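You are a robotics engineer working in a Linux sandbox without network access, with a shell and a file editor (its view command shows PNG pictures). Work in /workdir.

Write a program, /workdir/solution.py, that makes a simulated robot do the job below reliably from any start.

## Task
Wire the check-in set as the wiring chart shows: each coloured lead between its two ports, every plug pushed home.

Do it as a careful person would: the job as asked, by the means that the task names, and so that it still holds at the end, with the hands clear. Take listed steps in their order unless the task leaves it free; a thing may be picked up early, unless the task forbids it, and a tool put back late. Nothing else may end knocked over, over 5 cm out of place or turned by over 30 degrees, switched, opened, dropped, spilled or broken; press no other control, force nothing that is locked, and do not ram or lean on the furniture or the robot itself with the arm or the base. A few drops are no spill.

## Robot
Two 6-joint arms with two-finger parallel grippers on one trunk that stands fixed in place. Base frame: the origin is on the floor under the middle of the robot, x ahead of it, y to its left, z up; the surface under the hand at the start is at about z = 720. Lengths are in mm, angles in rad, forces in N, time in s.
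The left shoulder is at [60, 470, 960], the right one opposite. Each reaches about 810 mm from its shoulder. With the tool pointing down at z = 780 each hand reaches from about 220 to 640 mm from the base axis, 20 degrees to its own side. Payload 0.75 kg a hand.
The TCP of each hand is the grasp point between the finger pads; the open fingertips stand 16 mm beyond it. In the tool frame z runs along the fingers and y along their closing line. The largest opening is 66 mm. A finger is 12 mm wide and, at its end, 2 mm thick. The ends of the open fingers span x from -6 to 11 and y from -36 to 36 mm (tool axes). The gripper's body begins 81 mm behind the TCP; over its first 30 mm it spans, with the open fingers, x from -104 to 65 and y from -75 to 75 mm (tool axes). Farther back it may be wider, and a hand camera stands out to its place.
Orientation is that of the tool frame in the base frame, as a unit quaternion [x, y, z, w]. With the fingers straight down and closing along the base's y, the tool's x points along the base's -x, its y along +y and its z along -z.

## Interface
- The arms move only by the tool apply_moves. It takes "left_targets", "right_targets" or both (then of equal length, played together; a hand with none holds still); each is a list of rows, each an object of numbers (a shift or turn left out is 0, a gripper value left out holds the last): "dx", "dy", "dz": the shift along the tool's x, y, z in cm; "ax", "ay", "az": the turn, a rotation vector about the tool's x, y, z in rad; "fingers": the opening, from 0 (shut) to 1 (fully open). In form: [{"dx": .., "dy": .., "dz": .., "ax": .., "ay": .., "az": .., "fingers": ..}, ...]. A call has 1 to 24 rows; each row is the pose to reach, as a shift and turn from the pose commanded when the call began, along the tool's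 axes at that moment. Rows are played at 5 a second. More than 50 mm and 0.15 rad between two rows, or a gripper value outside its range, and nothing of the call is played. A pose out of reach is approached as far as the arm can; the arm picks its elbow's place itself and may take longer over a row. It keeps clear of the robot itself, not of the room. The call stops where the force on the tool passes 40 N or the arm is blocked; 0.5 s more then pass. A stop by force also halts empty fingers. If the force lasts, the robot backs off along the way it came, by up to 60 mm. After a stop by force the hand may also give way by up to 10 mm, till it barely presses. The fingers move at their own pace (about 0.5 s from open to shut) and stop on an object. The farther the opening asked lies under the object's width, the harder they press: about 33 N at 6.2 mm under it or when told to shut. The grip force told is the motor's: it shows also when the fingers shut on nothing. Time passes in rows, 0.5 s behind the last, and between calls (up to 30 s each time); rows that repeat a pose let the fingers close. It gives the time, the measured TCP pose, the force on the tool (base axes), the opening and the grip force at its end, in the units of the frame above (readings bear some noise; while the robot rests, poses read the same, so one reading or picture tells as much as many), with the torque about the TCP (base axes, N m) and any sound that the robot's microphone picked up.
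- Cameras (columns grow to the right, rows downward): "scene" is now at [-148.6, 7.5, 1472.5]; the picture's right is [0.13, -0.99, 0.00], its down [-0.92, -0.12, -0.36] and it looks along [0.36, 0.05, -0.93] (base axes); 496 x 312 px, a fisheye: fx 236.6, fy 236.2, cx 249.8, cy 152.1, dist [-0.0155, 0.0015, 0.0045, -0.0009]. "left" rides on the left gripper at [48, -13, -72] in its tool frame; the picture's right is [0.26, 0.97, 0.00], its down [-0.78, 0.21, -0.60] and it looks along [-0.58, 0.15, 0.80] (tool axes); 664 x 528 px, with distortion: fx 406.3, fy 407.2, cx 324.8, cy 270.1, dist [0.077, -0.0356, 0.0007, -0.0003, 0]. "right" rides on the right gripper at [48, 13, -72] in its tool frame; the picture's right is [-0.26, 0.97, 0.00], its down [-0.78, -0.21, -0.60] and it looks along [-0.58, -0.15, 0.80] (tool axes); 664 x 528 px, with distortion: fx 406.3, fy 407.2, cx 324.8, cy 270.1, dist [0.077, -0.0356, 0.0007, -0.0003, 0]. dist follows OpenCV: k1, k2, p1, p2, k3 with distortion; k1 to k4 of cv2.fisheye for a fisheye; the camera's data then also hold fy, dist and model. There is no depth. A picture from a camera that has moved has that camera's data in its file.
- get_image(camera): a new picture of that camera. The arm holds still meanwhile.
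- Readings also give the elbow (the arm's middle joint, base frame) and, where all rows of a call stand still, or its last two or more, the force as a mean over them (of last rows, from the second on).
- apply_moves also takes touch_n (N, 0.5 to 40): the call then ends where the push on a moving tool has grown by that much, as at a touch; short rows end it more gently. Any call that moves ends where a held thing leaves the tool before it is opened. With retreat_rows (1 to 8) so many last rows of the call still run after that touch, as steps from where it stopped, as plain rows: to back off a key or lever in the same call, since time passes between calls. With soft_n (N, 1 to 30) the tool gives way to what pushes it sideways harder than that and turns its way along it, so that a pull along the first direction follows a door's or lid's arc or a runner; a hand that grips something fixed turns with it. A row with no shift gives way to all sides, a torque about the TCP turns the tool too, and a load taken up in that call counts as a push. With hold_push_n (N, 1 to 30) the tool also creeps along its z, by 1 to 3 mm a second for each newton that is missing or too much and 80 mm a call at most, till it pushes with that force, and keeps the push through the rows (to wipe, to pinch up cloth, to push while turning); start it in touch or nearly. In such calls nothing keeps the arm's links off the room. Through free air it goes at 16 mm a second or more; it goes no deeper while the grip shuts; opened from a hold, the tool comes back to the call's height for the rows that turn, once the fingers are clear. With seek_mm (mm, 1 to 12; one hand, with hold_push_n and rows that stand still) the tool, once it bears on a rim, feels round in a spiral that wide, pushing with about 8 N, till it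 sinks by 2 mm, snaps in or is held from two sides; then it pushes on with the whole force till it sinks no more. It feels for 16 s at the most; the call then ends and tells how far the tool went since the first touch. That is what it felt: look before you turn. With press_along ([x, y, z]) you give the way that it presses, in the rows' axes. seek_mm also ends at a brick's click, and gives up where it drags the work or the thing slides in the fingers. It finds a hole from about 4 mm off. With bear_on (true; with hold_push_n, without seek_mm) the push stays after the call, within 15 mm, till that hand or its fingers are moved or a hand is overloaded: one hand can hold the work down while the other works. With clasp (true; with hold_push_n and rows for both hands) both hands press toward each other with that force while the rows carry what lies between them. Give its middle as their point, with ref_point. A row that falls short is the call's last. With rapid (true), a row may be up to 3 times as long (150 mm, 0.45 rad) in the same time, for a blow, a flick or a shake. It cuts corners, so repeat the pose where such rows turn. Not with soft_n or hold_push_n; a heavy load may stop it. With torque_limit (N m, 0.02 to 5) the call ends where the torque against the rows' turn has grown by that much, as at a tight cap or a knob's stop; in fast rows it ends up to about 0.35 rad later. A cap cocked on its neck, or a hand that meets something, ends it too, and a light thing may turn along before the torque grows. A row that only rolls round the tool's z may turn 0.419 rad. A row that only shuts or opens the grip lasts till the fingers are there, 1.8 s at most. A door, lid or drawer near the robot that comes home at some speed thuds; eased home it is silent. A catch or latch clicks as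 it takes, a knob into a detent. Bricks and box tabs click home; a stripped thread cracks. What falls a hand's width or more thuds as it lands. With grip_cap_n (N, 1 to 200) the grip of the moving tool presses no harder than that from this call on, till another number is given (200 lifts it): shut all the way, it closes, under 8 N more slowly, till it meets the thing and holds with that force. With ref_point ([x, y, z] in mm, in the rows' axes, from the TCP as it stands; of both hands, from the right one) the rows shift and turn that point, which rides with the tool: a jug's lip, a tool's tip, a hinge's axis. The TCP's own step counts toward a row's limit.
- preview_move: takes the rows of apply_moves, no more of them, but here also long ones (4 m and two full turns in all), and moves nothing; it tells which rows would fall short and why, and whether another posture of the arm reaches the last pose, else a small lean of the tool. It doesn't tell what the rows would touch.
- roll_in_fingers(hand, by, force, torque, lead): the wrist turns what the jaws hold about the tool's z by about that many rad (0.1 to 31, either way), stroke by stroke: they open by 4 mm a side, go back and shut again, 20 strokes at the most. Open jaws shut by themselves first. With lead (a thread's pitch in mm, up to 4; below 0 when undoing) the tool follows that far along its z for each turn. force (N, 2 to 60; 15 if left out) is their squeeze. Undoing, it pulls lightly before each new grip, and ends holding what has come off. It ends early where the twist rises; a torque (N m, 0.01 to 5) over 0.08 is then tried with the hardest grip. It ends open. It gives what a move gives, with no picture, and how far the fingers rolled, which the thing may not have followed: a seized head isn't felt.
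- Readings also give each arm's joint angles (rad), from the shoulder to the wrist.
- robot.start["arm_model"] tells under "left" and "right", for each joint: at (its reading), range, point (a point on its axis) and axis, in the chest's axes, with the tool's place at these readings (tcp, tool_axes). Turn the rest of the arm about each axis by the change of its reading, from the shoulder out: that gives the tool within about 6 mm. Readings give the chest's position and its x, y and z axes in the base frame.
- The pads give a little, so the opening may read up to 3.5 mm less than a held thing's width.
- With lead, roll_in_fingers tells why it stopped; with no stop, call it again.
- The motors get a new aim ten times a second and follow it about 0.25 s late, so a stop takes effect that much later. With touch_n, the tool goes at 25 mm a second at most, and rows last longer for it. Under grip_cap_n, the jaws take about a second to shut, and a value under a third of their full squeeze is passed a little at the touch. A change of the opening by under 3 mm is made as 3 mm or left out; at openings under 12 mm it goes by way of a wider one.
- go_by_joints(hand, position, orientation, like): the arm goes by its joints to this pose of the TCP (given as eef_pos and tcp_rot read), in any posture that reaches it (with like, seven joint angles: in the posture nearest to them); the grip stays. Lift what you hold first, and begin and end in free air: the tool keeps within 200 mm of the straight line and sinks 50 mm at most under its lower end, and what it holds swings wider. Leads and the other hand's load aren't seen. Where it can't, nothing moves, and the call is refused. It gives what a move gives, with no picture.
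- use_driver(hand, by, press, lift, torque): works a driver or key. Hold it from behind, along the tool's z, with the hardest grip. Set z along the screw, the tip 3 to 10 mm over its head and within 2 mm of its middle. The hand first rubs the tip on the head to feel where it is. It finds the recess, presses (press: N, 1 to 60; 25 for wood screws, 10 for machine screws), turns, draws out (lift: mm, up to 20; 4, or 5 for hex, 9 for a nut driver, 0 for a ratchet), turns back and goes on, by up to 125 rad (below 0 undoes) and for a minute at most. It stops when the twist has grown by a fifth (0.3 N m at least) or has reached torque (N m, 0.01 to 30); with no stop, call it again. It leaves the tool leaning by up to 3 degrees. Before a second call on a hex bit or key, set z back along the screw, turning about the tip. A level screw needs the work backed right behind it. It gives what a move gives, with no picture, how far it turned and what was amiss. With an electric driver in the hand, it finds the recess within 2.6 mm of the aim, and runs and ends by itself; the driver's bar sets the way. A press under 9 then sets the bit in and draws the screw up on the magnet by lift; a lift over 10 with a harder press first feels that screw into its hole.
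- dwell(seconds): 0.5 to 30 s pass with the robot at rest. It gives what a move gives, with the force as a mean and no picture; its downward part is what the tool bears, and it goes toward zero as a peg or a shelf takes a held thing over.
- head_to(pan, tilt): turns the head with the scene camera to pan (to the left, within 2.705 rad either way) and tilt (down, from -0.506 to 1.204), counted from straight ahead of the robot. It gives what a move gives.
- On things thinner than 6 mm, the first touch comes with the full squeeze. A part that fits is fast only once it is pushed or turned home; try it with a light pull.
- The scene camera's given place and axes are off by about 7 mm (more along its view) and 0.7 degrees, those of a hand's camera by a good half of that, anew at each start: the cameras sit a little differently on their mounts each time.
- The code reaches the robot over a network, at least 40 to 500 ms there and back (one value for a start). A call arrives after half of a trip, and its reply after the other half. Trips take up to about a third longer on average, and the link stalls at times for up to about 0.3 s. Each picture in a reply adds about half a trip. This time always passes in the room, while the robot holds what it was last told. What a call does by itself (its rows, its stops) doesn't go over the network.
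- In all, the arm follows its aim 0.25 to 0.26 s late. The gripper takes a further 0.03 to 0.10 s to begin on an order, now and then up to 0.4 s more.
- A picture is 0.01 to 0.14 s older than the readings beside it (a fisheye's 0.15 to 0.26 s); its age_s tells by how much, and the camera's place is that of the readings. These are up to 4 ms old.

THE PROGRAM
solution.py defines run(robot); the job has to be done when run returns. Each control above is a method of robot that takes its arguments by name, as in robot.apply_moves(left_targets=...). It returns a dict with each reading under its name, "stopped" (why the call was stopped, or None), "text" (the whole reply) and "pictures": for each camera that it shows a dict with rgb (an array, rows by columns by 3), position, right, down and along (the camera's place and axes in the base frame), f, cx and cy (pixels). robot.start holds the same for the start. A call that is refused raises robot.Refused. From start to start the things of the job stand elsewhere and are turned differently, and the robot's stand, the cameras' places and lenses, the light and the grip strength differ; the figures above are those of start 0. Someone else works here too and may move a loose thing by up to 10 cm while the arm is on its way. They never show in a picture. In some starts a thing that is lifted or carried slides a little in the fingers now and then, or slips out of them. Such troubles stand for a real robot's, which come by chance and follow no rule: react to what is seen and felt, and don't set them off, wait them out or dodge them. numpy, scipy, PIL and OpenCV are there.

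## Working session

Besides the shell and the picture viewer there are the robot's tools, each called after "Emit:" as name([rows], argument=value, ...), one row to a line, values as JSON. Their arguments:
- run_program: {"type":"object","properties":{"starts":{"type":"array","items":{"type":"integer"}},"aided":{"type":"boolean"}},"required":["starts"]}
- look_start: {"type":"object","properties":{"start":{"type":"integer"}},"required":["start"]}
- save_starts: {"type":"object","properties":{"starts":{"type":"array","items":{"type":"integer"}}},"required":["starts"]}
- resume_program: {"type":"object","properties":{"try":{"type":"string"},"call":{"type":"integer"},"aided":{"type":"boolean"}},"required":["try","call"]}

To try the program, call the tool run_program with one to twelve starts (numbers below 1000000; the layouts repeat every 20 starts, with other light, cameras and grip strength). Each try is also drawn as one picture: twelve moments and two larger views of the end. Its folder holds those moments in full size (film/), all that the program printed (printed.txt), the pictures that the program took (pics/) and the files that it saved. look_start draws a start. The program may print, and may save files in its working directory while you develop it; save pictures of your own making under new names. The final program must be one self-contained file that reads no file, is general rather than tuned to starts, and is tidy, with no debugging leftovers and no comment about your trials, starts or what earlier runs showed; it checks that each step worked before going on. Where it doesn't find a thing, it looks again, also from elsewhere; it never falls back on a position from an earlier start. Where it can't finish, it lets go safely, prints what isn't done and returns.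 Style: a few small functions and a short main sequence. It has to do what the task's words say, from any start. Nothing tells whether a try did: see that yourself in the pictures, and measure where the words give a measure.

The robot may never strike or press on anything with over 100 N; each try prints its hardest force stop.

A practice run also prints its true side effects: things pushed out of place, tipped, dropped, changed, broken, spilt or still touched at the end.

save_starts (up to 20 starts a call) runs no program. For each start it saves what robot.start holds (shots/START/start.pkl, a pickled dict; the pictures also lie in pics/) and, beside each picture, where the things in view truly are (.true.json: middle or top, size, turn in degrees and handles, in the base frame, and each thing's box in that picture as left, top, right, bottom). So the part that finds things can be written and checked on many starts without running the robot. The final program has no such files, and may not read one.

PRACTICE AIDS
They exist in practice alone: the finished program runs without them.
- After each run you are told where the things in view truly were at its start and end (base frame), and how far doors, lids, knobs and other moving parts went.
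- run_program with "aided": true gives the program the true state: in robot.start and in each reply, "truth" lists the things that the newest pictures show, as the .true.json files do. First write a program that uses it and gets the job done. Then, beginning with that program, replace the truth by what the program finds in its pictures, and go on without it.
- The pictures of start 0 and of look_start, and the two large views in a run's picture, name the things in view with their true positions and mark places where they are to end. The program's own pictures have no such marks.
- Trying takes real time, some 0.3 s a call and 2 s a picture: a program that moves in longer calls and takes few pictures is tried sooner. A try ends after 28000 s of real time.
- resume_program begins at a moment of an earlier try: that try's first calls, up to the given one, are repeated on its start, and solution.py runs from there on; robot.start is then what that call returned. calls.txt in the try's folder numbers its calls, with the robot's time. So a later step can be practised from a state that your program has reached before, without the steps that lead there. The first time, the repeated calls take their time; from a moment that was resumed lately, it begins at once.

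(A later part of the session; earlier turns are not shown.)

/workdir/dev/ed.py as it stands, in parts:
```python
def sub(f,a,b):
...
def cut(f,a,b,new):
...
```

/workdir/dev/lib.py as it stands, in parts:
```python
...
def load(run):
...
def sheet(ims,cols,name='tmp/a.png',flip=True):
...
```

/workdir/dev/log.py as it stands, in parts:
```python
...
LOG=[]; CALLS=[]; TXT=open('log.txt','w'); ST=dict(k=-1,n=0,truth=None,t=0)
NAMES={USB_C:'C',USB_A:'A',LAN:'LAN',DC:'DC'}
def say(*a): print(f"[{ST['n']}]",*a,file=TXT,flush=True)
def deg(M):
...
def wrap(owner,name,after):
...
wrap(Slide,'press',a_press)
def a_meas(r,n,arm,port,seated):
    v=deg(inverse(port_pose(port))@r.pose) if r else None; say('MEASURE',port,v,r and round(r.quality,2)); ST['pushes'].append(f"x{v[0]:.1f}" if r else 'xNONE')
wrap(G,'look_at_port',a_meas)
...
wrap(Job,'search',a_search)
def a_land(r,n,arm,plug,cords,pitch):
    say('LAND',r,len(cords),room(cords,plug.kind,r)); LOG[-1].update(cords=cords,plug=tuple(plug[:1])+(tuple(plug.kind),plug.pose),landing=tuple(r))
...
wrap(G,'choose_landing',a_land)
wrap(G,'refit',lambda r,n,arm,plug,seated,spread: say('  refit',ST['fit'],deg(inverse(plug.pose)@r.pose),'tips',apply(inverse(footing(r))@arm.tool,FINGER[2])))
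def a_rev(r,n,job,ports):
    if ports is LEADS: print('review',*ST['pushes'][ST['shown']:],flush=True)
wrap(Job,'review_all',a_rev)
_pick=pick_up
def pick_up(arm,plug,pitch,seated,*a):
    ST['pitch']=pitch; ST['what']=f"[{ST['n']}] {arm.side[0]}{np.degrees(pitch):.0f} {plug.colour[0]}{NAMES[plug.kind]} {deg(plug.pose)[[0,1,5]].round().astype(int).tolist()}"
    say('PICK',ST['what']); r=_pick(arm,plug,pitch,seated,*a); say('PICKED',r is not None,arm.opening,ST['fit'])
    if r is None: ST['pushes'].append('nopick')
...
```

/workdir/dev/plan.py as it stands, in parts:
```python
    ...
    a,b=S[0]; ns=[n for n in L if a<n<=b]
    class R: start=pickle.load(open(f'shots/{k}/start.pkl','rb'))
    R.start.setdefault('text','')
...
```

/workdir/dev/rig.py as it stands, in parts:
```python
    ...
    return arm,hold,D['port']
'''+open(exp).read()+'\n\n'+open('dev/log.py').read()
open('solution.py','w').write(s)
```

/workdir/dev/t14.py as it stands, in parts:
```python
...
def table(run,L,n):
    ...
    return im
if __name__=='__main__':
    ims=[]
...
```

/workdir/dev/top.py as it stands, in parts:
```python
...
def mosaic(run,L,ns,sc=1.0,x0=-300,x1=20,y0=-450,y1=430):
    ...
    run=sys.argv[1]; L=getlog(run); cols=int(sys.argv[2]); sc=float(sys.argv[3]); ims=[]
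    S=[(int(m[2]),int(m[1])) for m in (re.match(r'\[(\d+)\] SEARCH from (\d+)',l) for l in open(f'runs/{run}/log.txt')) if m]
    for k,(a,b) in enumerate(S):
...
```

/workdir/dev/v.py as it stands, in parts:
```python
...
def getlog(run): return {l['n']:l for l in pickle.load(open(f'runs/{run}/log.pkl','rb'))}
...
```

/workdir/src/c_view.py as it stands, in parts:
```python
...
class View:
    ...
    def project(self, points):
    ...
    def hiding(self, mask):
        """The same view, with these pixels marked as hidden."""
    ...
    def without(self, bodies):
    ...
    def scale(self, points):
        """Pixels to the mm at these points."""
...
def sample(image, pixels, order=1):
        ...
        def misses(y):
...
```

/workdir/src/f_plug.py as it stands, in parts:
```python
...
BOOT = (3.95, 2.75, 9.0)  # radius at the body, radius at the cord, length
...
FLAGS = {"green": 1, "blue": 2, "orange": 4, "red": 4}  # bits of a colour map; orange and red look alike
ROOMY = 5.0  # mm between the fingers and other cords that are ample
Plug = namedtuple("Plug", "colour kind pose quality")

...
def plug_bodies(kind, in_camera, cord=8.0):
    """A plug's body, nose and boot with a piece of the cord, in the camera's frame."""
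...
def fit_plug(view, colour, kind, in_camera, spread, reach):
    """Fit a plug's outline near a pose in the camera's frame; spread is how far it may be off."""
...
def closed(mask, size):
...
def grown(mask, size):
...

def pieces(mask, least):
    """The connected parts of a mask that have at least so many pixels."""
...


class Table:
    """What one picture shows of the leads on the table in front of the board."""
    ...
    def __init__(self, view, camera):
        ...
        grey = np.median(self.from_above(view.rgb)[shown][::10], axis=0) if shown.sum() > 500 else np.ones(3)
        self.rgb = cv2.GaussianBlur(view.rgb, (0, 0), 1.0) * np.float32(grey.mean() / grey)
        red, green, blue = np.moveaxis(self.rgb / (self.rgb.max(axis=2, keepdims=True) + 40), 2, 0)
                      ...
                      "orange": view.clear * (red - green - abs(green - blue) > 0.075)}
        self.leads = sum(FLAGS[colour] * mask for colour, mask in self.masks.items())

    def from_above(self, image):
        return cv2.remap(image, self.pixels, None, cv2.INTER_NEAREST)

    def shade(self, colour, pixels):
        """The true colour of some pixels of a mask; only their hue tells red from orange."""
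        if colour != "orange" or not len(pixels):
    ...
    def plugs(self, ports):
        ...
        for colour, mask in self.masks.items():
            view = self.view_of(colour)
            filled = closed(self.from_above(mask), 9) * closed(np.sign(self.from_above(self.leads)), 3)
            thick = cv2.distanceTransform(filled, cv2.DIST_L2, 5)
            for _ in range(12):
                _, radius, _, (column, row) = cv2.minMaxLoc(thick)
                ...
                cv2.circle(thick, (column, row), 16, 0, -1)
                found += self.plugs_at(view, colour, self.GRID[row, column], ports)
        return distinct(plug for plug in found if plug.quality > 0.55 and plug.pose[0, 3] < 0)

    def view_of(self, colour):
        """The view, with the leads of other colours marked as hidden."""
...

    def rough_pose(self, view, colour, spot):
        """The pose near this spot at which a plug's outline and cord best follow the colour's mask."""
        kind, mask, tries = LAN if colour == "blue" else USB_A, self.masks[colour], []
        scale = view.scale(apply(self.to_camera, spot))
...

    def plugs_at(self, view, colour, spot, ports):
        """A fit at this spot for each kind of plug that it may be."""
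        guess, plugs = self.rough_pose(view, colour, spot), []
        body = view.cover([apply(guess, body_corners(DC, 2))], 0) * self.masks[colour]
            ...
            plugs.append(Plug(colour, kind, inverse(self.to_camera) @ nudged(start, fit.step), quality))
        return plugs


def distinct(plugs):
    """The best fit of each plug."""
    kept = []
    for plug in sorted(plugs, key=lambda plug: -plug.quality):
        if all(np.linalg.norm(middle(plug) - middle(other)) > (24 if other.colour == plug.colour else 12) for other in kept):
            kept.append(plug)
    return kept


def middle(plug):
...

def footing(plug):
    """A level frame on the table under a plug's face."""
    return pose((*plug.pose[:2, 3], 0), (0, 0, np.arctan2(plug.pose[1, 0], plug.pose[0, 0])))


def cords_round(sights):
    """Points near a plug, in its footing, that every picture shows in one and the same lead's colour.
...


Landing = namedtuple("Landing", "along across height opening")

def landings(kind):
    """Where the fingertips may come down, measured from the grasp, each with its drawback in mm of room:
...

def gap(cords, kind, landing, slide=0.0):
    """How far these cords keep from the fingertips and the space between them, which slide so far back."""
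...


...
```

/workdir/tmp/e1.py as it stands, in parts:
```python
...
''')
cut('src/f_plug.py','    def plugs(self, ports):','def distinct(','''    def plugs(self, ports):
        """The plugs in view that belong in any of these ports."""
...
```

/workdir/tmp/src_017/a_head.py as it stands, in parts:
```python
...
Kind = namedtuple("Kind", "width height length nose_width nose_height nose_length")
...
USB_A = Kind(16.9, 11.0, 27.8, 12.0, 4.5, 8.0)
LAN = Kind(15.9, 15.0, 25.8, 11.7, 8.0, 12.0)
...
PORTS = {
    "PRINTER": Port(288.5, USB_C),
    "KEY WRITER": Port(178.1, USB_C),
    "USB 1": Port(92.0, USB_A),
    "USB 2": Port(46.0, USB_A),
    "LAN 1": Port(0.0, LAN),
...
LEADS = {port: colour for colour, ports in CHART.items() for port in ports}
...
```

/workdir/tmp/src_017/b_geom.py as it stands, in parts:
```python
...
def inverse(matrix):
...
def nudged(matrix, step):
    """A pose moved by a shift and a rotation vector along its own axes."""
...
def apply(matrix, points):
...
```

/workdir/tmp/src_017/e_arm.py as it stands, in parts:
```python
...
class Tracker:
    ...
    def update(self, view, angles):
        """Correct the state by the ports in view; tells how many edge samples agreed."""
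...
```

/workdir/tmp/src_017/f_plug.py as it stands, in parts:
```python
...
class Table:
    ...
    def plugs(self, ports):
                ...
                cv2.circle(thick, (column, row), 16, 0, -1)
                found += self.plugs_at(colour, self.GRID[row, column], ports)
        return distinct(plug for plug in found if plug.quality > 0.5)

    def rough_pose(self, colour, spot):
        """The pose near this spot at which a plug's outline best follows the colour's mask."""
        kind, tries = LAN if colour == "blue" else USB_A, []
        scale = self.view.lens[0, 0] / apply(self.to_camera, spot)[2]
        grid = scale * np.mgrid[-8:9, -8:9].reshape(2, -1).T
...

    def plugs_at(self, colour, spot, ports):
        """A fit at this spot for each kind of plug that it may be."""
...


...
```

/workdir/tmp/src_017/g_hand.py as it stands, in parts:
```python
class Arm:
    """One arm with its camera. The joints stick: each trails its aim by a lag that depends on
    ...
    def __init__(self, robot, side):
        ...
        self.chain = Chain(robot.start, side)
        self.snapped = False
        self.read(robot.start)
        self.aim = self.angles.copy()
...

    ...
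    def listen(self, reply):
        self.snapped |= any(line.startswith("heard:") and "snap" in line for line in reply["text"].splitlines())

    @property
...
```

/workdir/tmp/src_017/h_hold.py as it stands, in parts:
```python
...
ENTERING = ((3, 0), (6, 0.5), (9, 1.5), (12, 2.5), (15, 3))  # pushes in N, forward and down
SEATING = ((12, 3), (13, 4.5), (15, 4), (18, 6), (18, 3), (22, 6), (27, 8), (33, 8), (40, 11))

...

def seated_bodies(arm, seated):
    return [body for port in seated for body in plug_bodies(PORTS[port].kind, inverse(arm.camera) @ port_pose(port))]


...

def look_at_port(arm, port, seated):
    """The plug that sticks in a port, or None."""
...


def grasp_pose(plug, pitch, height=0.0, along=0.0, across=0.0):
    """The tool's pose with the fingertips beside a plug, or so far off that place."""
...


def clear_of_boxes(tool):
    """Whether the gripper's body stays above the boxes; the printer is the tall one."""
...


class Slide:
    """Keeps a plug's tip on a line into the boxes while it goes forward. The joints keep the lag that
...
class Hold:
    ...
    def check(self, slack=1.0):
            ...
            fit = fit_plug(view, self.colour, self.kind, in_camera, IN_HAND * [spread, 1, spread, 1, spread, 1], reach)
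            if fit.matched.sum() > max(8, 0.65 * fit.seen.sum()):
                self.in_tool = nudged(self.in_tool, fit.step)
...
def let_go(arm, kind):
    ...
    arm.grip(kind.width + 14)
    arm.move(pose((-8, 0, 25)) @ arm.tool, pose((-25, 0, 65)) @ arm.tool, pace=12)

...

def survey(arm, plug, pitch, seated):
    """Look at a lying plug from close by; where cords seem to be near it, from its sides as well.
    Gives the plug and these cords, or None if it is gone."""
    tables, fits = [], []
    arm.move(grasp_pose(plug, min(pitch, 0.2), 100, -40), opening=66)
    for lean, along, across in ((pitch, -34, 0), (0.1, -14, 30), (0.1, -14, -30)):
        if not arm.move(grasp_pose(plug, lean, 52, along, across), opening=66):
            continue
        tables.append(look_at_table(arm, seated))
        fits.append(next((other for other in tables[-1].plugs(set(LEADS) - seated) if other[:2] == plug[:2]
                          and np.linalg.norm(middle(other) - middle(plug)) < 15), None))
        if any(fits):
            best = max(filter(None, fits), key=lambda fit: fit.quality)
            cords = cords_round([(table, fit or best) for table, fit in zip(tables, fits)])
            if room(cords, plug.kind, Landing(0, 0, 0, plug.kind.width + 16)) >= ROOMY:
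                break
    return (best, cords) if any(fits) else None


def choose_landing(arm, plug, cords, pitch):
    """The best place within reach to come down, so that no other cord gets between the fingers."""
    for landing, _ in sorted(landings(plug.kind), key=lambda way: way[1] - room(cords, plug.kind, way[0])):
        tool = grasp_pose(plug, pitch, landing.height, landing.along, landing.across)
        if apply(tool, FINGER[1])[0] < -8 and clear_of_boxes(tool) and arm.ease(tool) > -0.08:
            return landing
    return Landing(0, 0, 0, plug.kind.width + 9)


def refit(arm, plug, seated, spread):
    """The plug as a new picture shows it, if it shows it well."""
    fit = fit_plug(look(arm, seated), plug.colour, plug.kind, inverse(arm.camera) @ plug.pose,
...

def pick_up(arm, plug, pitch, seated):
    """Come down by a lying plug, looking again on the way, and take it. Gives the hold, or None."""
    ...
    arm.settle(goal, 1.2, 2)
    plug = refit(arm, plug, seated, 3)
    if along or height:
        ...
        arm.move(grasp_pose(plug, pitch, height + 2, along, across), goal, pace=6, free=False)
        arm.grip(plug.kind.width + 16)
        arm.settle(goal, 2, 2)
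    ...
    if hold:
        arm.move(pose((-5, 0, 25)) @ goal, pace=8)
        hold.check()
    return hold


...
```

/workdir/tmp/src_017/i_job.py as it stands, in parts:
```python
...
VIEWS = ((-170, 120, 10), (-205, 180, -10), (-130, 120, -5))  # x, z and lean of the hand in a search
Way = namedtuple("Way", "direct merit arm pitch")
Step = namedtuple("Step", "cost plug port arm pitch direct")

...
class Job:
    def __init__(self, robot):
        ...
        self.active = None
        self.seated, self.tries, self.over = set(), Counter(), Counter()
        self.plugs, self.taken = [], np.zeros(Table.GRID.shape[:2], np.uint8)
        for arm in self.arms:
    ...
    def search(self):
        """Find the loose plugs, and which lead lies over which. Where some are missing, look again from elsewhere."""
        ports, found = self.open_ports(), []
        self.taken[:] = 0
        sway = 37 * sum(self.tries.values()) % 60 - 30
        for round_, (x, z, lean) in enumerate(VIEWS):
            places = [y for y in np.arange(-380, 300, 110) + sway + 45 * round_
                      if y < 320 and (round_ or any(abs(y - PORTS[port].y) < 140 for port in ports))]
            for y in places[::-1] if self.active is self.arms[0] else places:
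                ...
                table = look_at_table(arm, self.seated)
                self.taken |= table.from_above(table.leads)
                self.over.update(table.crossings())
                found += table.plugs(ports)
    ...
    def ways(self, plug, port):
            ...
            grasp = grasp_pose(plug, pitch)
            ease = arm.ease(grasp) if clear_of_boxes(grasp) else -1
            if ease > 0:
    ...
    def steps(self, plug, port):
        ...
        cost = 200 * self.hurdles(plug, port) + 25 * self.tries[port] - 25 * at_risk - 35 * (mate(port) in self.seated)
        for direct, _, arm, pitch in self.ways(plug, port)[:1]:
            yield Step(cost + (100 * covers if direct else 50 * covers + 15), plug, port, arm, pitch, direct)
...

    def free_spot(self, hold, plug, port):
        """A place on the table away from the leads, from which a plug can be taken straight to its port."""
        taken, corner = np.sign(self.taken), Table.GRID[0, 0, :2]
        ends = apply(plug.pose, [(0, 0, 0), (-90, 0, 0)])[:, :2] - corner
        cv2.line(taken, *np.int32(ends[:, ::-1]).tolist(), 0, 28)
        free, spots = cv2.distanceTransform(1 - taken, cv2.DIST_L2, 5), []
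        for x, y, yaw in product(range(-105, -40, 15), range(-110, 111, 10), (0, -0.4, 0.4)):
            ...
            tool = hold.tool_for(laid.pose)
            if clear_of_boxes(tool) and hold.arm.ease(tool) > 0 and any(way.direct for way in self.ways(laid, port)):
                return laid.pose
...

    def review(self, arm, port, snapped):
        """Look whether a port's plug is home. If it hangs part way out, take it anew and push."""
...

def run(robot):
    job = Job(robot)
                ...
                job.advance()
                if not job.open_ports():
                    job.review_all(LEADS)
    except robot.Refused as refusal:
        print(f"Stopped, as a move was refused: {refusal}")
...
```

View /workdir/tmp/a.png

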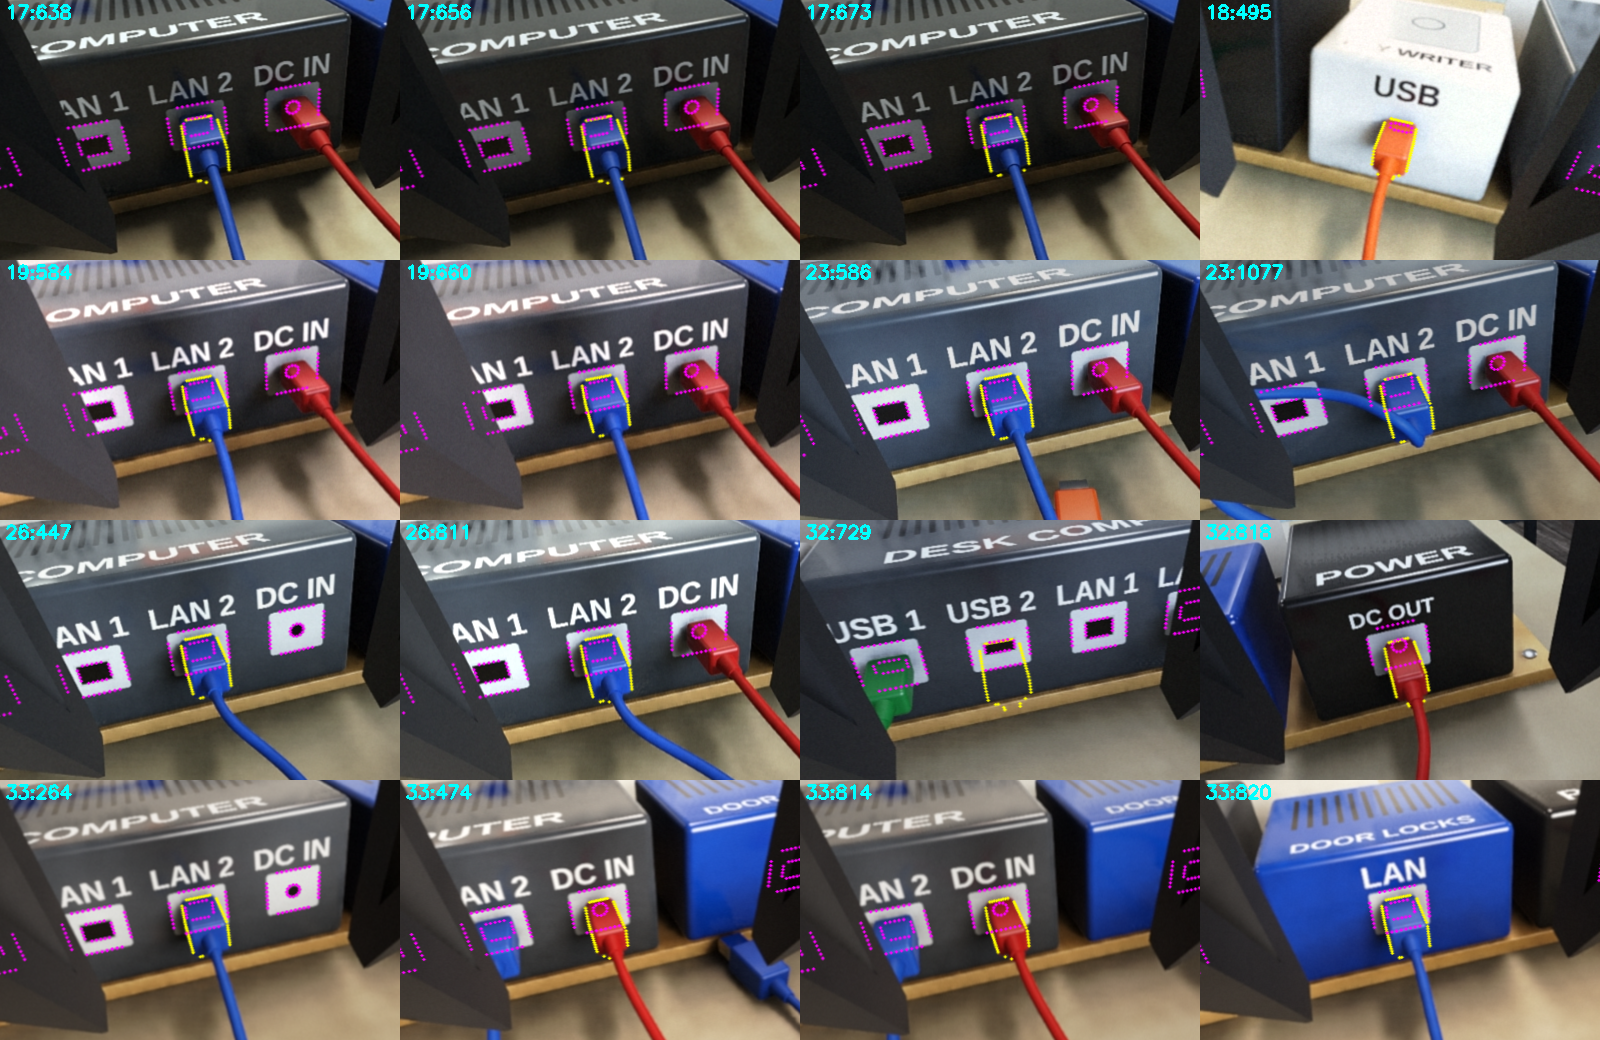

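```bash
cd /workdir && cat > tmp/e2.py <<'EOF'
import sys; sys.path.insert(0,'dev')
from ed import *
F='src/f_plug.py'
sub(F,'''ROOMY = 5.0  # mm between the fingers and other cords that are ample
''','''CORD = Kind(5.4, 5.4, 15.5, 0, 0, 0)  # a piece of cord, to be gripped like a plug
SAG = 0.22  # how steeply a cord sinks from its plug to the table
ROOMY = 5.0  # mm between the fingers and other leads that are ample
''')
sub(F,'''        self.rgb = cv2.GaussianBlur(view.rgb, (0, 0), 1.0) * np.float32(grey.mean() / grey)''','''        self.rgb = cv2.GaussianBlur(view.rgb, (0, 0), 1.0) * np.float32(grey.mean() / grey)''')
sub(F,'''        self.leads = sum(FLAGS[colour] * mask for colour, mask in self.masks.items())
''','''        self.leads = sum(FLAGS[colour] * mask for colour, mask in self.masks.items())
        self.views, self.distances = {}, {}
        for colour, mask in self.masks.items():
            others = grown(cv2.medianBlur(np.sign(self.leads & (7 - FLAGS[colour])), 3), 5)
            self.views[FLAGS[colour]] = view.hiding(others | blue_box * (colour == "blue"))
            self.distances[FLAGS[colour]] = depth_in(1 - mask) - depth_in(mask)
''')
sub(F,'''def pieces(mask, least):''','''def depth_in(mask):
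    return cv2.distanceTransform(mask, cv2.DIST_L2, 5)


def pieces(mask, least):''')
cut(F,'    def view_of(self','    def rough_pose','')
sub(F,'''            view = self.view_of(colour)
            filled = closed(self.from_above(mask), 9) * closed(np.sign(self.from_above(self.leads)), 3)
            thick = cv2.distanceTransform(filled, cv2.DIST_L2, 5)
''','''            thick = depth_in(closed(self.from_above(mask), 9) * closed(np.sign(self.from_above(self.leads)), 3))
''')
sub(F,'self.plugs_at(view, colour,','self.plugs_at(colour,')
sub(F,'def rough_pose(self, view, colour, spot)','def rough_pose(self, colour, spot)')
sub(F,'kind, mask, tries = LAN if colour == "blue" else USB_A, self.masks[colour], []','kind, tries = LAN if colour == "blue" else USB_A, []\n        view, mask = self.views[FLAGS[colour]], self.masks[colour]')
sub(F,'def plugs_at(self, view, colour, spot, ports)','def plugs_at(self, colour, spot, ports)')
sub(F,'guess, plugs = self.rough_pose(view, colour, spot), []','view, guess, plugs = self.views[FLAGS[colour]], self.rough_pose(colour, spot), []')
sub(F,'''        return plugs


def distinct(''','''        return plugs

    def misfit(self, colour, points):
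        """How badly each point fits the middle of a cord of this colour."""
        view, in_camera = self.views[FLAGS[colour]], apply(self.to_camera, points)
        pixels = view.project(in_camera)
        off = sample(self.distances[FLAGS[colour]], pixels) / view.scale(in_camera) + CORD.width / 2
        return np.where(sample(view.clear, pixels, 0), np.minimum(off ** 2, 25), 8)


def distinct(''')
sub(F,'''def footing(plug):
    """A level frame on the table under a plug's face."""
    return pose((*plug.pose[:2, 3], 0), (0, 0, np.arctan2(plug.pose[1, 0], plug.pose[0, 0])))
''','''def heading(way):
    return np.arctan2(way[1], way[0])


def footing(plug):
    """A level frame on the table under a plug's face."""
    return pose((*plug.pose[:2, 3], 0), (0, 0, heading(plug.pose[:, 0])))
''')
cut(F,'def cords_round(','Landing = namedtuple','''def spine(plug):
    """Balls that fill a plug and its boot, each as its middle and its radius."""
    along = np.arange(plug.kind.nose_length, -plug.kind.length - BOOT[2] - 3, -3)
    radii = np.where((-plug.kind.length + 3 < along) & (along < -3), plug.kind.width / 2 + 1, BOOT[0])
    return np.c_[apply(plug.pose, np.outer(along, (1, 0, 0))), radii]


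def course(plug, tables):
    """Balls along a plug's half of its cord: the smoothest line that keeps to its colour in the pictures."""
    lines = apply(plug.pose, [[(-plug.kind.length - BOOT[2], 0, 0)]])
    yaws, costs = np.array([heading(plug.pose[:, 0])]), np.zeros(1)
    for _ in range(32):
        parents, turns = np.mgrid[:len(lines), -5:6].reshape(2, -1)
        yaws = yaws[parents] + 0.06 * turns
        points = lines[parents, -1] - 6 * np.c_[np.cos(yaws), np.sin(yaws), np.full(len(yaws), SAG)]
        points[:, 2] = np.maximum(points[:, 2], CORD.width / 2)
        costs = costs[parents] + 0.6 * turns ** 2 + sum(table.misfit(plug.colour, points) for table in tables)
        order = costs.argsort()
        firsts = np.unique(np.c_[points / 1.5, yaws / 0.12][order].round(), axis=0, return_index=True)[1]
        kept = order[np.sort(firsts)[:120]]
        lines, yaws, costs = np.concatenate([lines[parents[kept]], points[kept, None]], axis=1), yaws[kept], costs[kept]
    return np.c_[lines[0], np.full(lines.shape[1], CORD.width / 2)]


''')
cut(F,'def gap(cords',None,'''def gap(balls, kind, landing, slide=0.0):
    """How far these balls keep from the fingertips and the space between them, which slide so far back."""
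    middle_x = 15.5 - kind.length + landing.along - slide / 2
    gaps = abs(balls[:, :2] - (middle_x, landing.across)) - (6 + abs(slide) / 2, landing.opening / 2 + 2)
    return (np.linalg.norm(np.maximum(gaps, 0), axis=1) - balls[:, 3]).min(initial=ROOMY)


def room(plug, others, landing):
    """How far other leads keep from the fingertips on their way down, and then along the table to the grasp."""
    balls = np.c_[apply(inverse(footing(plug)), others[:, :3]), others[:, 3]]
    tops, bottoms = balls[:, 2] + balls[:, 3], balls[:, 2] - balls[:, 3]
    opened = Landing(landing.along, 0, 0, plug.kind.width + 6)
    return min(gap(balls[tops > landing.height - 1], plug.kind, landing),
               gap(balls[bottoms < landing.height + 5], plug.kind, opened, landing.along))
''')

F='src/g_hand.py'
sub(F,'        self.snapped = False\n        self.read','        self.snapped = self.popped = False\n        self.read')
sub(F,'''        self.snapped |= any(line.startswith("heard:") and "snap" in line for line in reply["text"].splitlines())
''','''        """A plug snaps as it goes home, and pops as it is pulled out."""
        sounds = " ".join(line for line in reply["text"].splitlines() if line.startswith("heard:"))
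        self.snapped |= "snap" in sounds
        self.popped |= "pop" in sounds
''')

F='src/h_hold.py'
sub(F,'''def seated_bodies(arm''','''def seated_plugs(seated):
    return [Plug(LEADS[port], PORTS[port].kind, port_pose(port), 1) for port in seated]


def seated_bodies(arm''')
sub(F,'''[body for port in seated for body in plug_bodies(PORTS[port].kind, inverse(arm.camera) @ port_pose(port))]''','''[body for plug in seated_plugs(seated) for body in plug_bodies(plug.kind, inverse(arm.camera) @ plug.pose)]''')
cut(F,'def look_at_port(','def grasp_pose','''def look_at_port(arm, port, seated, slack):
    """The plug that sticks in a port, or None. Unless it is seen within slack of home, look from elsewhere too."""
    colour, kind, sights = LEADS[port], PORTS[port].kind, []
    for shift in ((0, 0, 0), (10, 22, 0), (10, -22, 0)):
        arm.move(pose(shift) @ before_port(port), opening=66, pace=35)
        view, plugs = look(arm, seated | {port}).without(arm.fingers()), []
        for depth, droop in ((0, 0), (-4, 0), (-4, -0.15)):
            guess = port_pose(port, depth) @ pose(turn=(0, droop, 0))
            fit = fit_plug(view, colour, kind, inverse(arm.camera) @ guess, IN_PORT, 12)
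            plugs.append(Plug(colour, kind, nudged(guess, fit.step), fit.matched.mean()))
        sights += [plug for plug in distinct(plugs)[:1] if plug.quality > 0.39]
        if sights and sights[-1].pose[0, 3] > -slack:
            return sights[-1]
    return max(sights, key=lambda plug: plug.quality, default=None)


''')
cut(F,'def clear_of_boxes','class Slide','''def clear(tool, opening, seated):
    """Whether the gripper's body stays above the boxes, of which the printer is the tall one,
    and the fingers, taken as a wedge, keep off their fronts and off the seated plugs."""
    face = apply(tool, [(x, y, -81) for x in np.linspace(-104, 65, 9) for y in (-75, 0, 75)])
    balls = np.concatenate([FRONTS, *map(spine, seated_plugs(seated))])
    x, y, up = (apply(inverse(tool), balls[:, :3]) * (1, 1, -1) + (0, 0, 16)).T
    gaps = np.max([-up, x - 10 - 0.19 * up, -0.6 - x - 0.14 * up, abs(y) - opening / 2 - 2 - 0.43 * up], axis=0)
    return all((face[:, 0] < -8) | (face[:, 2] > np.where(face[:, 1] > 225, 120, 90))) and all(gaps > balls[:, 3] + 2)


''')
sub(F,'''SEATING = ''','''FRONTS = np.array([(2, y, z, 4) for y in range(-370, 371, 6) for z in (8, 22, 36, 50, 64)])  # balls over the boxes' fronts
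PINCH = Landing(0, 0, 0, 22)
SEATING = ''')
sub(F,'max(8, 0.65 * fit.seen.sum())','max(8, 0.62 * fit.seen.sum())')
sub(F,'arm.move(pose((-8, 0, 25)) @ arm.tool, pose((-25, 0, 65)) @ arm.tool, pace=12)','arm.move(pose((-12, 0, 25)) @ arm.tool, pose((-30, 0, 65)) @ arm.tool, pace=12)')
cut(F,'def survey(','def refit(','''def survey(arm, plug, pitch, seated):
    """A lying plug as it is seen from close by, if need be from its sides; or None if it is gone."""
    fits = []
    arm.move(grasp_pose(plug, min(pitch, 0.2), 100, -40), opening=66)
    for lean, along, across in ((pitch, -34, 0), (0.2, -30, 30), (0.2, -30, -30)):
        tool = grasp_pose(plug, lean, 58, along, across)
        if clear(tool, 66, seated) and arm.move(tool, opening=66):
            fits += [other for other in look_at_table(arm, seated).plugs(set(LEADS) - seated)
                     if other[:2] == plug[:2] and np.linalg.norm(middle(other) - middle(plug)) < 15]
        if any(fit.quality > 0.65 for fit in fits):
            break
    return max(fits, key=lambda fit: fit.quality, default=None)


def can_land(arm, plug, landing, pitch, seated):
    """Whether the fingers can come down there, and then open for the grasp."""
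    along, across, height, opening = landing
    tools = [grasp_pose(plug, pitch, height + up, along, across) for up in (0, 15, 30, 45)]
    return (all(clear(tool, opening, seated) for tool in tools) and arm.ease(tools[0]) > -0.08
            and clear(grasp_pose(plug, pitch, height, along), plug.kind.width + 12, seated))


def choose_landing(arm, plug, others, pitch, seated):
    """The best place to come down, so that no other cord gets between the fingers; or None."""
    ranked = sorted((drawback - room(plug, others, landing), drawback, landing) for landing, drawback in landings(plug.kind))
    return next((landing for cost, drawback, landing in ranked
                 if cost < drawback and can_land(arm, plug, landing, pitch, seated)), None)


''')
cut(F,'def pick_up(','    plug = refit(arm, plug, seated, 3)','''def come_down(arm, plug, landing, pitch):
    """Bring the fingertips to just above a landing."""
    along, across, height, opening = landing
    arm.move(grasp_pose(plug, pitch, 58, along, across), opening=opening, pace=12)
    goal = grasp_pose(plug, pitch, 19, along, across)
    arm.move(goal, pace=8)
    arm.settle(goal, 1.2, 2)


def pick_up(arm, plug, landing, pitch, seated):
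    """Come down by a lying plug, looking again on the way, and take it. Gives the hold, or None."""
    plug = survey(arm, plug, pitch, seated)
    if not plug:
        return None
    along, across, height, _ = landing
    come_down(arm, plug, landing, pitch)
''')
sub(F,'arm.grip(plug.kind.width + 16)','arm.grip(plug.kind.width + 13)')
sub(F,'''        arm.move(pose((-5, 0, 25)) @ goal, pace=8)
        hold.check()
    return hold
''','''        back = min(-5, -50 - plug.pose[0, 3])  # out from under the ports
        arm.move(pose((back * 0.8, 0, 10)) @ goal, pose((back, 0, 25)) @ goal, pace=8)
        hold.check()
    return hold


def drag(arm, piece, pitch, shift, seated):
    """Pinch a piece of cord on the table, and draw it along."""
    arm.move(grasp_pose(piece, min(pitch, 0.2), 100, -20), grasp_pose(piece, pitch, 58), opening=66)
    look(arm, seated)
    come_down(arm, piece, PINCH, pitch)
    arm.move(grasp_pose(piece, pitch, -2), pace=6, free=False)
    arm.grip(0)
    if arm.opening > 2:
        arm.move(*(pose((*share * shift, 0)) @ grasp_pose(piece, pitch, 5) for share in (0.1, 1)), pace=6, free=False)
    let_go(arm, CORD)
''')

F='src/i_job.py'
sub(F,'Step = namedtuple("Step", "cost plug port arm pitch direct")','Step = namedtuple("Step", "cost plug port direct")')
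sub(F,'self.seated, self.tries, self.over = set(), Counter(), Counter()','self.seated, self.tries, self.misses, self.over = set(), Counter(), Counter(), Counter()')
sub(F,'self.plugs, self.taken = [], np.zeros(Table.GRID.shape[:2], np.uint8)','self.plugs, self.tables = [], []')
sub(F,'''        ports, found = self.open_ports(), []
        self.taken[:] = 0
''','''        ports, found, self.tables = self.open_ports(), [], []
''')
sub(F,'np.arange(-380, 300, 110)','np.arange(-380, 400, 110)')
sub(F,'if y < 320 and','if y < 385 and')
sub(F,'                self.taken |= table.from_above(table.leads)\n','                self.tables.append(table)\n')
sub(F,'if clear_of_boxes(grasp) else -1','if clear(grasp, plug.kind.width + 12, self.seated) else -1')
cut(F,'        for direct, _, arm, pitch in self.ways','    def free_spot','''        direct = any(way.direct for way in self.ways(plug, port))
        yield Step(cost + (100 * covers if direct else 50 * covers + 15), plug, port, direct)
        if not self.tries[port]:
            yield Step(cost + 180 - 100 * at_risk, plug, port, False)

    def others(self, plug):
        """Balls that fill the other plugs near this one, and their cords."""
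        near = [other for other in self.plugs + seated_plugs(self.seated)
                if other is not plug and abs(other.pose[1, 3] - plug.pose[1, 3]) < 200]
        return np.concatenate([np.zeros((0, 4)), *map(spine, near), *(course(other, self.tables) for other in near)])

    def take(self, plug, port):
        """Pick a plug up in the best way that has room. If there is none, or that has failed twice,
        draw it elsewhere. Gives the hold or None, and whether the hand can reach the port with it."""
        others = self.others(plug)
        for direct, _, arm, pitch in self.ways(plug, port) if self.misses[port] < 2 else ():
            landing = choose_landing(arm, plug, others, pitch, self.seated)
            if landing:
                hold = pick_up(self.use(arm), plug, landing, pitch, self.seated)
                self.misses[port] += not hold
                return hold, direct
        self.misses[port] = 0
        self.draw_out(plug, port, others)
        return None, False

    def draw_out(self, plug, port, others):
        """Draw a plug by its cord, away from the boxes or else toward its port."""
        line = course(plug, self.tables)[:16, :3]
        pieces = [plug._replace(kind=CORD, pose=pose((*spot[:2], CORD.height / 2), (0, 0, heading(ahead - behind))))
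                  for ahead, spot, behind in zip(line, line[1:], line[2:])]
        pieces.sort(key=lambda piece: np.linalg.norm(middle(piece) - middle(plug)) / 20 - room(piece, others, PINCH))
        back = np.clip(-75 - plug.pose[0, 3], -60, 20)
        shift = np.array([back, np.copysign(30, PORTS[port].y - plug.pose[1, 3]) * (back > -25)])
        for piece, pitch, arm in product(pieces, (0.5, 0.3, 0.1), self.arms):
            tool = grasp_pose(piece, pitch)
            if can_land(arm, piece, PINCH, pitch, self.seated) and min(arm.ease(tool), arm.ease(pose((*shift, 0)) @ tool)) > 0:
                return drag(self.use(arm), piece, pitch, shift, self.seated)

''')
sub(F,'taken, corner = np.sign(self.taken), Table.GRID[0, 0, :2]','taken, corner = np.sign(np.max([table.from_above(table.leads) for table in self.tables], axis=0)), Table.GRID[0, 0, :2]')
sub(F,'cv2.distanceTransform(1 - taken, cv2.DIST_L2, 5), []','depth_in(1 - taken), []')
sub(F,'''            if clear_of_boxes(tool) and hold.arm.ease(tool) > 0 and any(way.direct for way in self.ways(laid, port)):''','''            if (clear(tool, plug.kind.width + 14, self.seated) and hold.arm.ease(tool) > 0
                    and any(way.direct for way in self.ways(laid, port))):''')
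cut(F,'    def review(self','def run(','''    def review(self, arm, port, slack):
        """Look whether a port's plug is home. If it hangs out by more than slack, take it anew and push."""
        self.seated.discard(port)
        for _ in range(3):
            plug = look_at_port(arm, port, self.seated, slack)
            if plug is None:
                return
            if plug.pose[0, 3] > -slack:
                self.seated.add(port)
                return
            pitch = max(PITCHES, key=lambda lean: min(arm.ease(grasp_pose(plug, lean)), 0.03))
            hold = take_in_port(arm, plug, port, pitch, self.seated)
            if hold and hold.push_home():
                slack = SNAPPED

    def review_all(self, ports, slack):
        for port in sorted(ports, key=lambda port: PORTS[port].y, reverse=self.active is self.arms[0]):
            self.review(self.arm_for(before_port(port)), port, slack)

    def advance(self):
        """Seat one more plug, or make way for one."""
        self.search()
        steps = [step for pair in self.pairs() for step in self.steps(*pair)]
        if not steps:
            self.tries[None] += 3
            self.review_all(self.open_ports(), UNSURE)
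            return
        _, plug, port, direct = min(steps, key=lambda step: step.cost)
        self.tries[port] += 1
        hold, reaches = self.take(plug, port)
        if hold and direct and reaches and hold.insert(port):
            self.review(hold.arm, port, SNAPPED if hold.push_home() else UNSURE)
        elif hold:
            hold.put_down(self.free_spot(hold, plug, port))

    def recheck(self):
        """Look at the seated plugs again, after one was heard to come out and when all seem to be in."""
        if any(arm.popped for arm in self.arms):
            for arm in self.arms:
                arm.popped = False
            self.review_all(self.seated, UNSURE)
        if not self.open_ports():
            self.review_all(LEADS, SNAPPED)


''')
sub(F,'''                if not job.open_ports():
                    job.review_all(LEADS)
''','''                job.recheck()
''')
sub(F,'''Way = namedtuple''','''SNAPPED, UNSURE = 5.0, 1.5  # mm by which a plug may seem to stand out, if it was heard to go home or not
Way = namedtuple''')

F='dev/log.py'
sub(F,'def a_meas(r,n,arm,port,seated):','def a_meas(r,n,arm,port,seated,slack):')
sub(F,'''ST['pushes'].append(f"x{v[0]:.1f}" if r else 'xNONE')''','''ST['pushes'].append((f"x{v[0]:.1f}" if r else 'xNONE')+'+'*((ST['n']-n-1)//2))''')
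cut(F,'def a_land(','wrap(G,\'refit\'','''def a_others(r,n,job,plug): ST['others']=r; LOG[-1].update(others=r,plug=tuple(plug[:1])+(tuple(plug.kind),plug.pose))
wrap(Job,'others',a_others)
def a_draw(r,n,job,plug,port,others):
    ST['what']=f"[{n}] DRAW {plug.colour[0]}{NAMES[plug.kind]} {deg(plug.pose)[[0,1,5]].round().astype(int).tolist()}"; say(ST['what'])
wrap(Job,'draw_out',a_draw)
wrap(G,'drag',lambda r,n,arm,piece,pitch,shift,seated: ST['pushes'].append(f"drag {arm.side[0]}{pitch} {deg(piece.pose)[[0,1,5]].round().astype(int).tolist()} by {shift} r{room(piece,ST['others'],PINCH):.0f} w{ST.get('w')}"))
def a_grip(r,n,arm,opening):
    if opening==0: ST['w']=arm.opening
wrap(Arm,'grip',a_grip)
''')
sub(F,'def a_rev(r,n,job,ports):\n    if ports is LEADS: print(\'review\',*ST[\'pushes\'][ST[\'shown\']:],flush=True)','def a_rev(r,n,job,ports,slack):\n    if ports is LEADS or ports is job.seated: print(\'review\' if ports is LEADS else \'POPPED\',*ST[\'pushes\'][ST[\'shown\']:],flush=True); ST[\'shown\']=len(ST[\'pushes\'])')
sub(F,'def pick_up(arm,plug,pitch,seated,*a):\n','''def pick_up(arm,plug,ld,pitch,seated):
    LOG[-1].update(landing=tuple(ld)); rm=room(plug,ST['others'],ld); say('LAND',ld,rm)
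    if ld[:3]!=(0,0,0) or rm<ROOMY: ST['pushes'].append(f"L({ld[0]:.0f},{ld[1]},{ld[2]:.0f},{ld[3]:.0f})r{rm:.0f}")
''')
sub(F,'_pick(arm,plug,pitch,seated,*a)','_pick(arm,plug,ld,pitch,seated)')
EOF
python3 tmp/e2.py && python3 dev/build.py dev/log.py && cat > dev/t28.py <<'EOF'
import sys,re,time; sys.path.insert(0,'dev')
from v import *
from t14 import table
from top import mosaic
# t28.py cols run:n ... : replay the search that ends at n; draw courses; tell what take() would do with every plug
def replay(run,n):
    L=getlog(run); k=int(run.split('start')[1])%20
    a,b=[(int(m[2]),int(m[1])) for m in (re.match(r'\[(\d+)\] SEARCH from (\d+)',x) for x in open(f'runs/{run}/log.txt')) if m and abs(int(m[1])-n)<3][0]
    ns=[x for x in L if a<x<=b]
    class R: start=pickle.load(open(f'shots/{k}/start.pkl','rb'))
    R.start.setdefault('text',''); Arm.park=lambda s:None; job=Job(R); job.seated=set(L[ns[0]]['seated'])
    for x in L:
        if x<=b: job.arms[L[x]['side']=='right'].tracker.state=L[x]['state']
    job.tables=[table(run,L,x)[0] for x in ns]; job.plugs=distinct(p for t in job.tables for p in t.plugs(job.open_ports()))
    return job,L,ns
if __name__=='__main__':
    ims=[]; I=lambda M:np.r_[M[:2,3],np.degrees(heading(M[:,0]))].round().astype(int).tolist()
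    def pick_up(arm,plug,ld,pitch,seated): print('     pick',arm.side,round(np.degrees(pitch)),np.round(ld),round(room(plug,O,ld),1)); return True
    def drag(arm,piece,pitch,shift,seated): print('     drag',arm.side,pitch,I(piece.pose),shift,round(room(piece,O,PINCH),1))
    import lib; lib.pick_up=pick_up; lib.drag=drag
    for spec in sys.argv[2:]:
        run,n=spec.split(':'); job,L,ns=replay(run,int(n)); im=mosaic(run,L,ns,0.9); t0=time.time()
        for p in job.plugs+seated_plugs(job.seated):
            for x,y,z,r in course(p,job.tables): cv2.circle(im,(int((430-y)*.9),int((20-x)*.9)),2,(255,255,0) if p.pose[2,3]>20 else (255,255,255),-1)
        print(spec,len(ns),round(time.time()-t0,1))
        for plug,port in job.pairs():
            O=job.others(plug); print('  ',plug.colour,I(plug.pose),port,end=''); t0=time.time(); r=job.take(plug,port)
        cv2.putText(im,spec[4:],(5,18),0,.6,(0,255,255),2); ims.append(im)
    sheet(ims,int(sys.argv[1]),flip=False)
EOF
python3 dev/t28.py 2 017_start21:178 017_start21:688 017_start23:626 017_start26:701 017_start32:279 017_start18:617 017_start27:692 017_start28:730 017_start26:782 016_start7:844
```

```text
1542 lines
017_start21:178 14 0.5
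   red [-137, -266, -5] POWER     pick right 0 [ 0.  0.  0. 29.] 5.0
   red [-124, -135, -6] DC IN     pick right 30 [16.  0.  0. 29.] 5.0
   blue [-60, 80, 27] LAN 2     pick right 30 [ 0.  0.  0. 32.] 5.0
   orange [-64, 37, 8] USB 2     pick right 30 [ 0.  0.  0. 33.] 5.0
   green [-141, 97, 32] USB 1     pick right 35 [ 0.  0.  0. 33.] 5.0
   orange [-61, 169, -2] KEY WRITER     pick left 30 [ 0.  0.  0. 30.] 5.0
   green [-189, 215, 25] PRINTER     pick left 30 [ 0.  0.  0. 30.] 5.0
017_start21:688 3 0.3
   blue [-67, 81, 49] LAN 2     pick right 25 [ 0.  0.  0. 32.] 5.0
017_start23:626 18 0.6
   orange [-37, -66, -14] USB 2     pick right 30 [ 0.  0.  0. 33.] 5.0
   orange [-76, 179, 24] KEY WRITER     pick left 30 [ 0.  0.  0. 30.] 5.0
017_start26:701 18 0.6
   blue [-76, -125, 1] DOOR LOCKS     pick right 30 [ 8.  0.  0. 32.] 5.0
   green [-25, 377, 44] PRINTER     drag left 0.5 [-71, 331, 44] [-50.48  -0.  ] 5.0
017_start32:279 7 0.4
   blue [-18, 91, 41] LAN 2     drag right 0.5 [-100, 22, 37] [-56.54  -0.  ] 5.0
   red [-26, -346, 21] POWER     pick right 20 [ 0.  0.  0. 29.] 5.0
   red [-71, -221, 20] DC IN     pick right 16 [ 0.  0.  0. 29.] 5.0
   green [-48, 226, 29] USB 1     pick left 30 [ 0.  0.  0. 33.] 5.0
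   green [-113, 341, 29] PRINTER     pick left 30 [ 0.  0.  0. 30.] 5.0
017_start18:617 2 0.3
   red [-15, -213, -12] DC IN     drag right 0.5 [-75, -200, -12] [-59.91   0.  ] 5.0
017_start27:692 15 0.5
017_start28:730 2 0.3
   orange [-15, -78, -34] USB 2     drag left 0.5 [-96, -25, -31] [-60.   0.] 5.0Traceback (most recent call last):
  File "/workdir/dev/t28.py", line 22, in <module>
    run,n=spec.split(':'); job,L,ns=replay(run,int(n)); im=mosaic(run,L,ns,0.9); t0=time.time()
                                    ~~~~~~^^^^^^^^^^^^
  File "/workdir/dev/t28.py", line 8, in replay
    a,b=[(int(m[2]),int(m[1])) for m in (re.match(r'\[(\d+)\] SEARCH from (\d+)',x) for x in open(f'runs/{run}/log.txt')) if m and abs(int(m[1])-n)<3][0]
        ~~~~~~~~~~~~~~~~~~~~~~~~~~~~~~~~~~~~~~~~~~~~~~~~~~~~~~~~~~~~~~~~~~~~~~~~~~~~~~~~~~~~~~~~~~~~~~~~~~~~~~~~~~~~~~~~~~~~~~~~~~~~~~~~~~~~~~~~~~~~~~^^^
IndexError: list index out of range
```

```bash
cd /workdir && grep -n "SEARCH" runs/017_start26/log.txt | cut -c1-120 | sed -n 8,10p; sed -i "s/job.seated=set(L\[ns\[0\]\]\['seated'\])/job.seated=set(L[ns[0]]['seated'])|({'LAN 2'} if run in('017_start23','017_start26') and n>600 else set())/" dev/t28.py; python3 dev/t28.py 2 017_start21:178 017_start21:688 017_start23:626 017_start26:701 017_start32:279 017_start18:617 017_start27:728 017_start28:730  016_start7:844 017_start33:42 | grep -v "0.  0.  0. ....] 5.0"
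```

```text
303:[806] SEARCH from 767 [('gC', [-25, 377, 45], 0.81)]
308:[831] SEARCH from 811 [('gC', [-25, 376, 44], 0.53)]
312:[864] SEARCH from 834 []
017_start21:178 14 0.6
   orange [-64, 37, 8] USB 2     pick right 30 [ 0.  0.  0. 33.] 5.0
   green [-189, 215, 25] PRINTER     pick left 30 [ 0.  0.  0. 30.] 5.0
   blue [-60, 80, 27] LAN 2     pick right 30 [ 0.  0.  0. 32.] 5.0
   orange [-61, 169, -2] KEY WRITER     pick left 30 [ 0.  0.  0. 30.] 5.0
   green [-141, 97, 32] USB 1     pick right 35 [ 0.  0.  0. 33.] 5.0
   red [-137, -266, -5] POWER     pick right 0 [ 0.  0.  0. 29.] 5.0
   red [-124, -135, -6] DC IN     pick right 30 [16.  0.  0. 29.] 5.0
017_start21:688 3 0.3
   blue [-67, 81, 49] LAN 2     pick right 25 [ 0.  0.  0. 32.] 5.0
017_start23:626 18 0.7
   orange [-37, -66, -14] USB 2     pick right 30 [ 0.  0. 12.  0.] 5.0
   orange [-76, 179, 24] KEY WRITER     pick left 30 [ 0.  0.  0. 30.] 5.0
017_start26:701 18 0.7
   green [-25, 377, 44] PRINTER     drag left 0.5 [-71, 331, 44] [-50.48  -0.  ] 5.0
   blue [-76, -125, 1] DOOR LOCKS     pick right 30 [ 8.  0.  0. 32.] 5.0
017_start32:279 7 0.4
   red [-26, -346, 21] POWER     pick right 20 [ 0.  0.  0. 29.] 5.0
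   red [-71, -221, 20] DC IN     pick right 16 [ 0.  0.  0. 29.] 5.0
   green [-48, 226, 29] USB 1     pick left 30 [ 0.  0.  0. 33.] 5.0
   green [-113, 341, 29] PRINTER     pick left 30 [ 0.  0.  0. 30.] 5.0
   blue [-18, 91, 41] LAN 2     drag right 0.5 [-100, 22, 37] [-56.54  -0.  ] 5.0
017_start18:617 2 0.3
   red [-15, -213, -12] DC IN     drag right 0.5 [-75, -200, -12] [-59.91   0.  ] 5.0
017_start27:728 16 0.7
   blue [-12, 40, -4] LAN 2     drag left 0.5 [-53, 41, 13] [-60.  -0.] -2.7
017_start28:730 2 0.3
   orange [-15, -78, -34] USB 2     drag left 0.5 [-96, -25, -31] [-60.   0.] 5.0
016_start7:844 3 0.4
   blue [-14, 54, -2] LAN 2     drag left 0.5 [-55, 54, 14] [-60.  -0.] -2.7
017_start33:42 14 0.6
   orange [-95, -90, -37] USB 2     pick right 30 [ 0.  0.  0. 33.] 5.0
   green [-66, 250, -3] PRINTER     pick left 30 [ 0.  0.  0. 30.] 5.0
   blue [-13, -158, 7] DOOR LOCKS     pick right 20 [ 0.  0.  0. 32.] 5.0
   blue [-31, -26, 2] LAN 2     pick right 30 [ 0.  0.  0. 32.] 5.0
   orange [-8, 32, -29] KEY WRITER     pick left 30 [ 0.  0.  0. 23.] 5.0
   green [-73, 117, -4] USB 1     pick left 30 [ 0.  0.  0. 33.] 5.0
   red [-100, -225, 31] DC IN     pick right 8 [ 0.  0.  0. 29.] 5.0
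   red [-32, -338, 32] POWER     pick right 16 [ 0.  0.  0. 29.] 5.0
```

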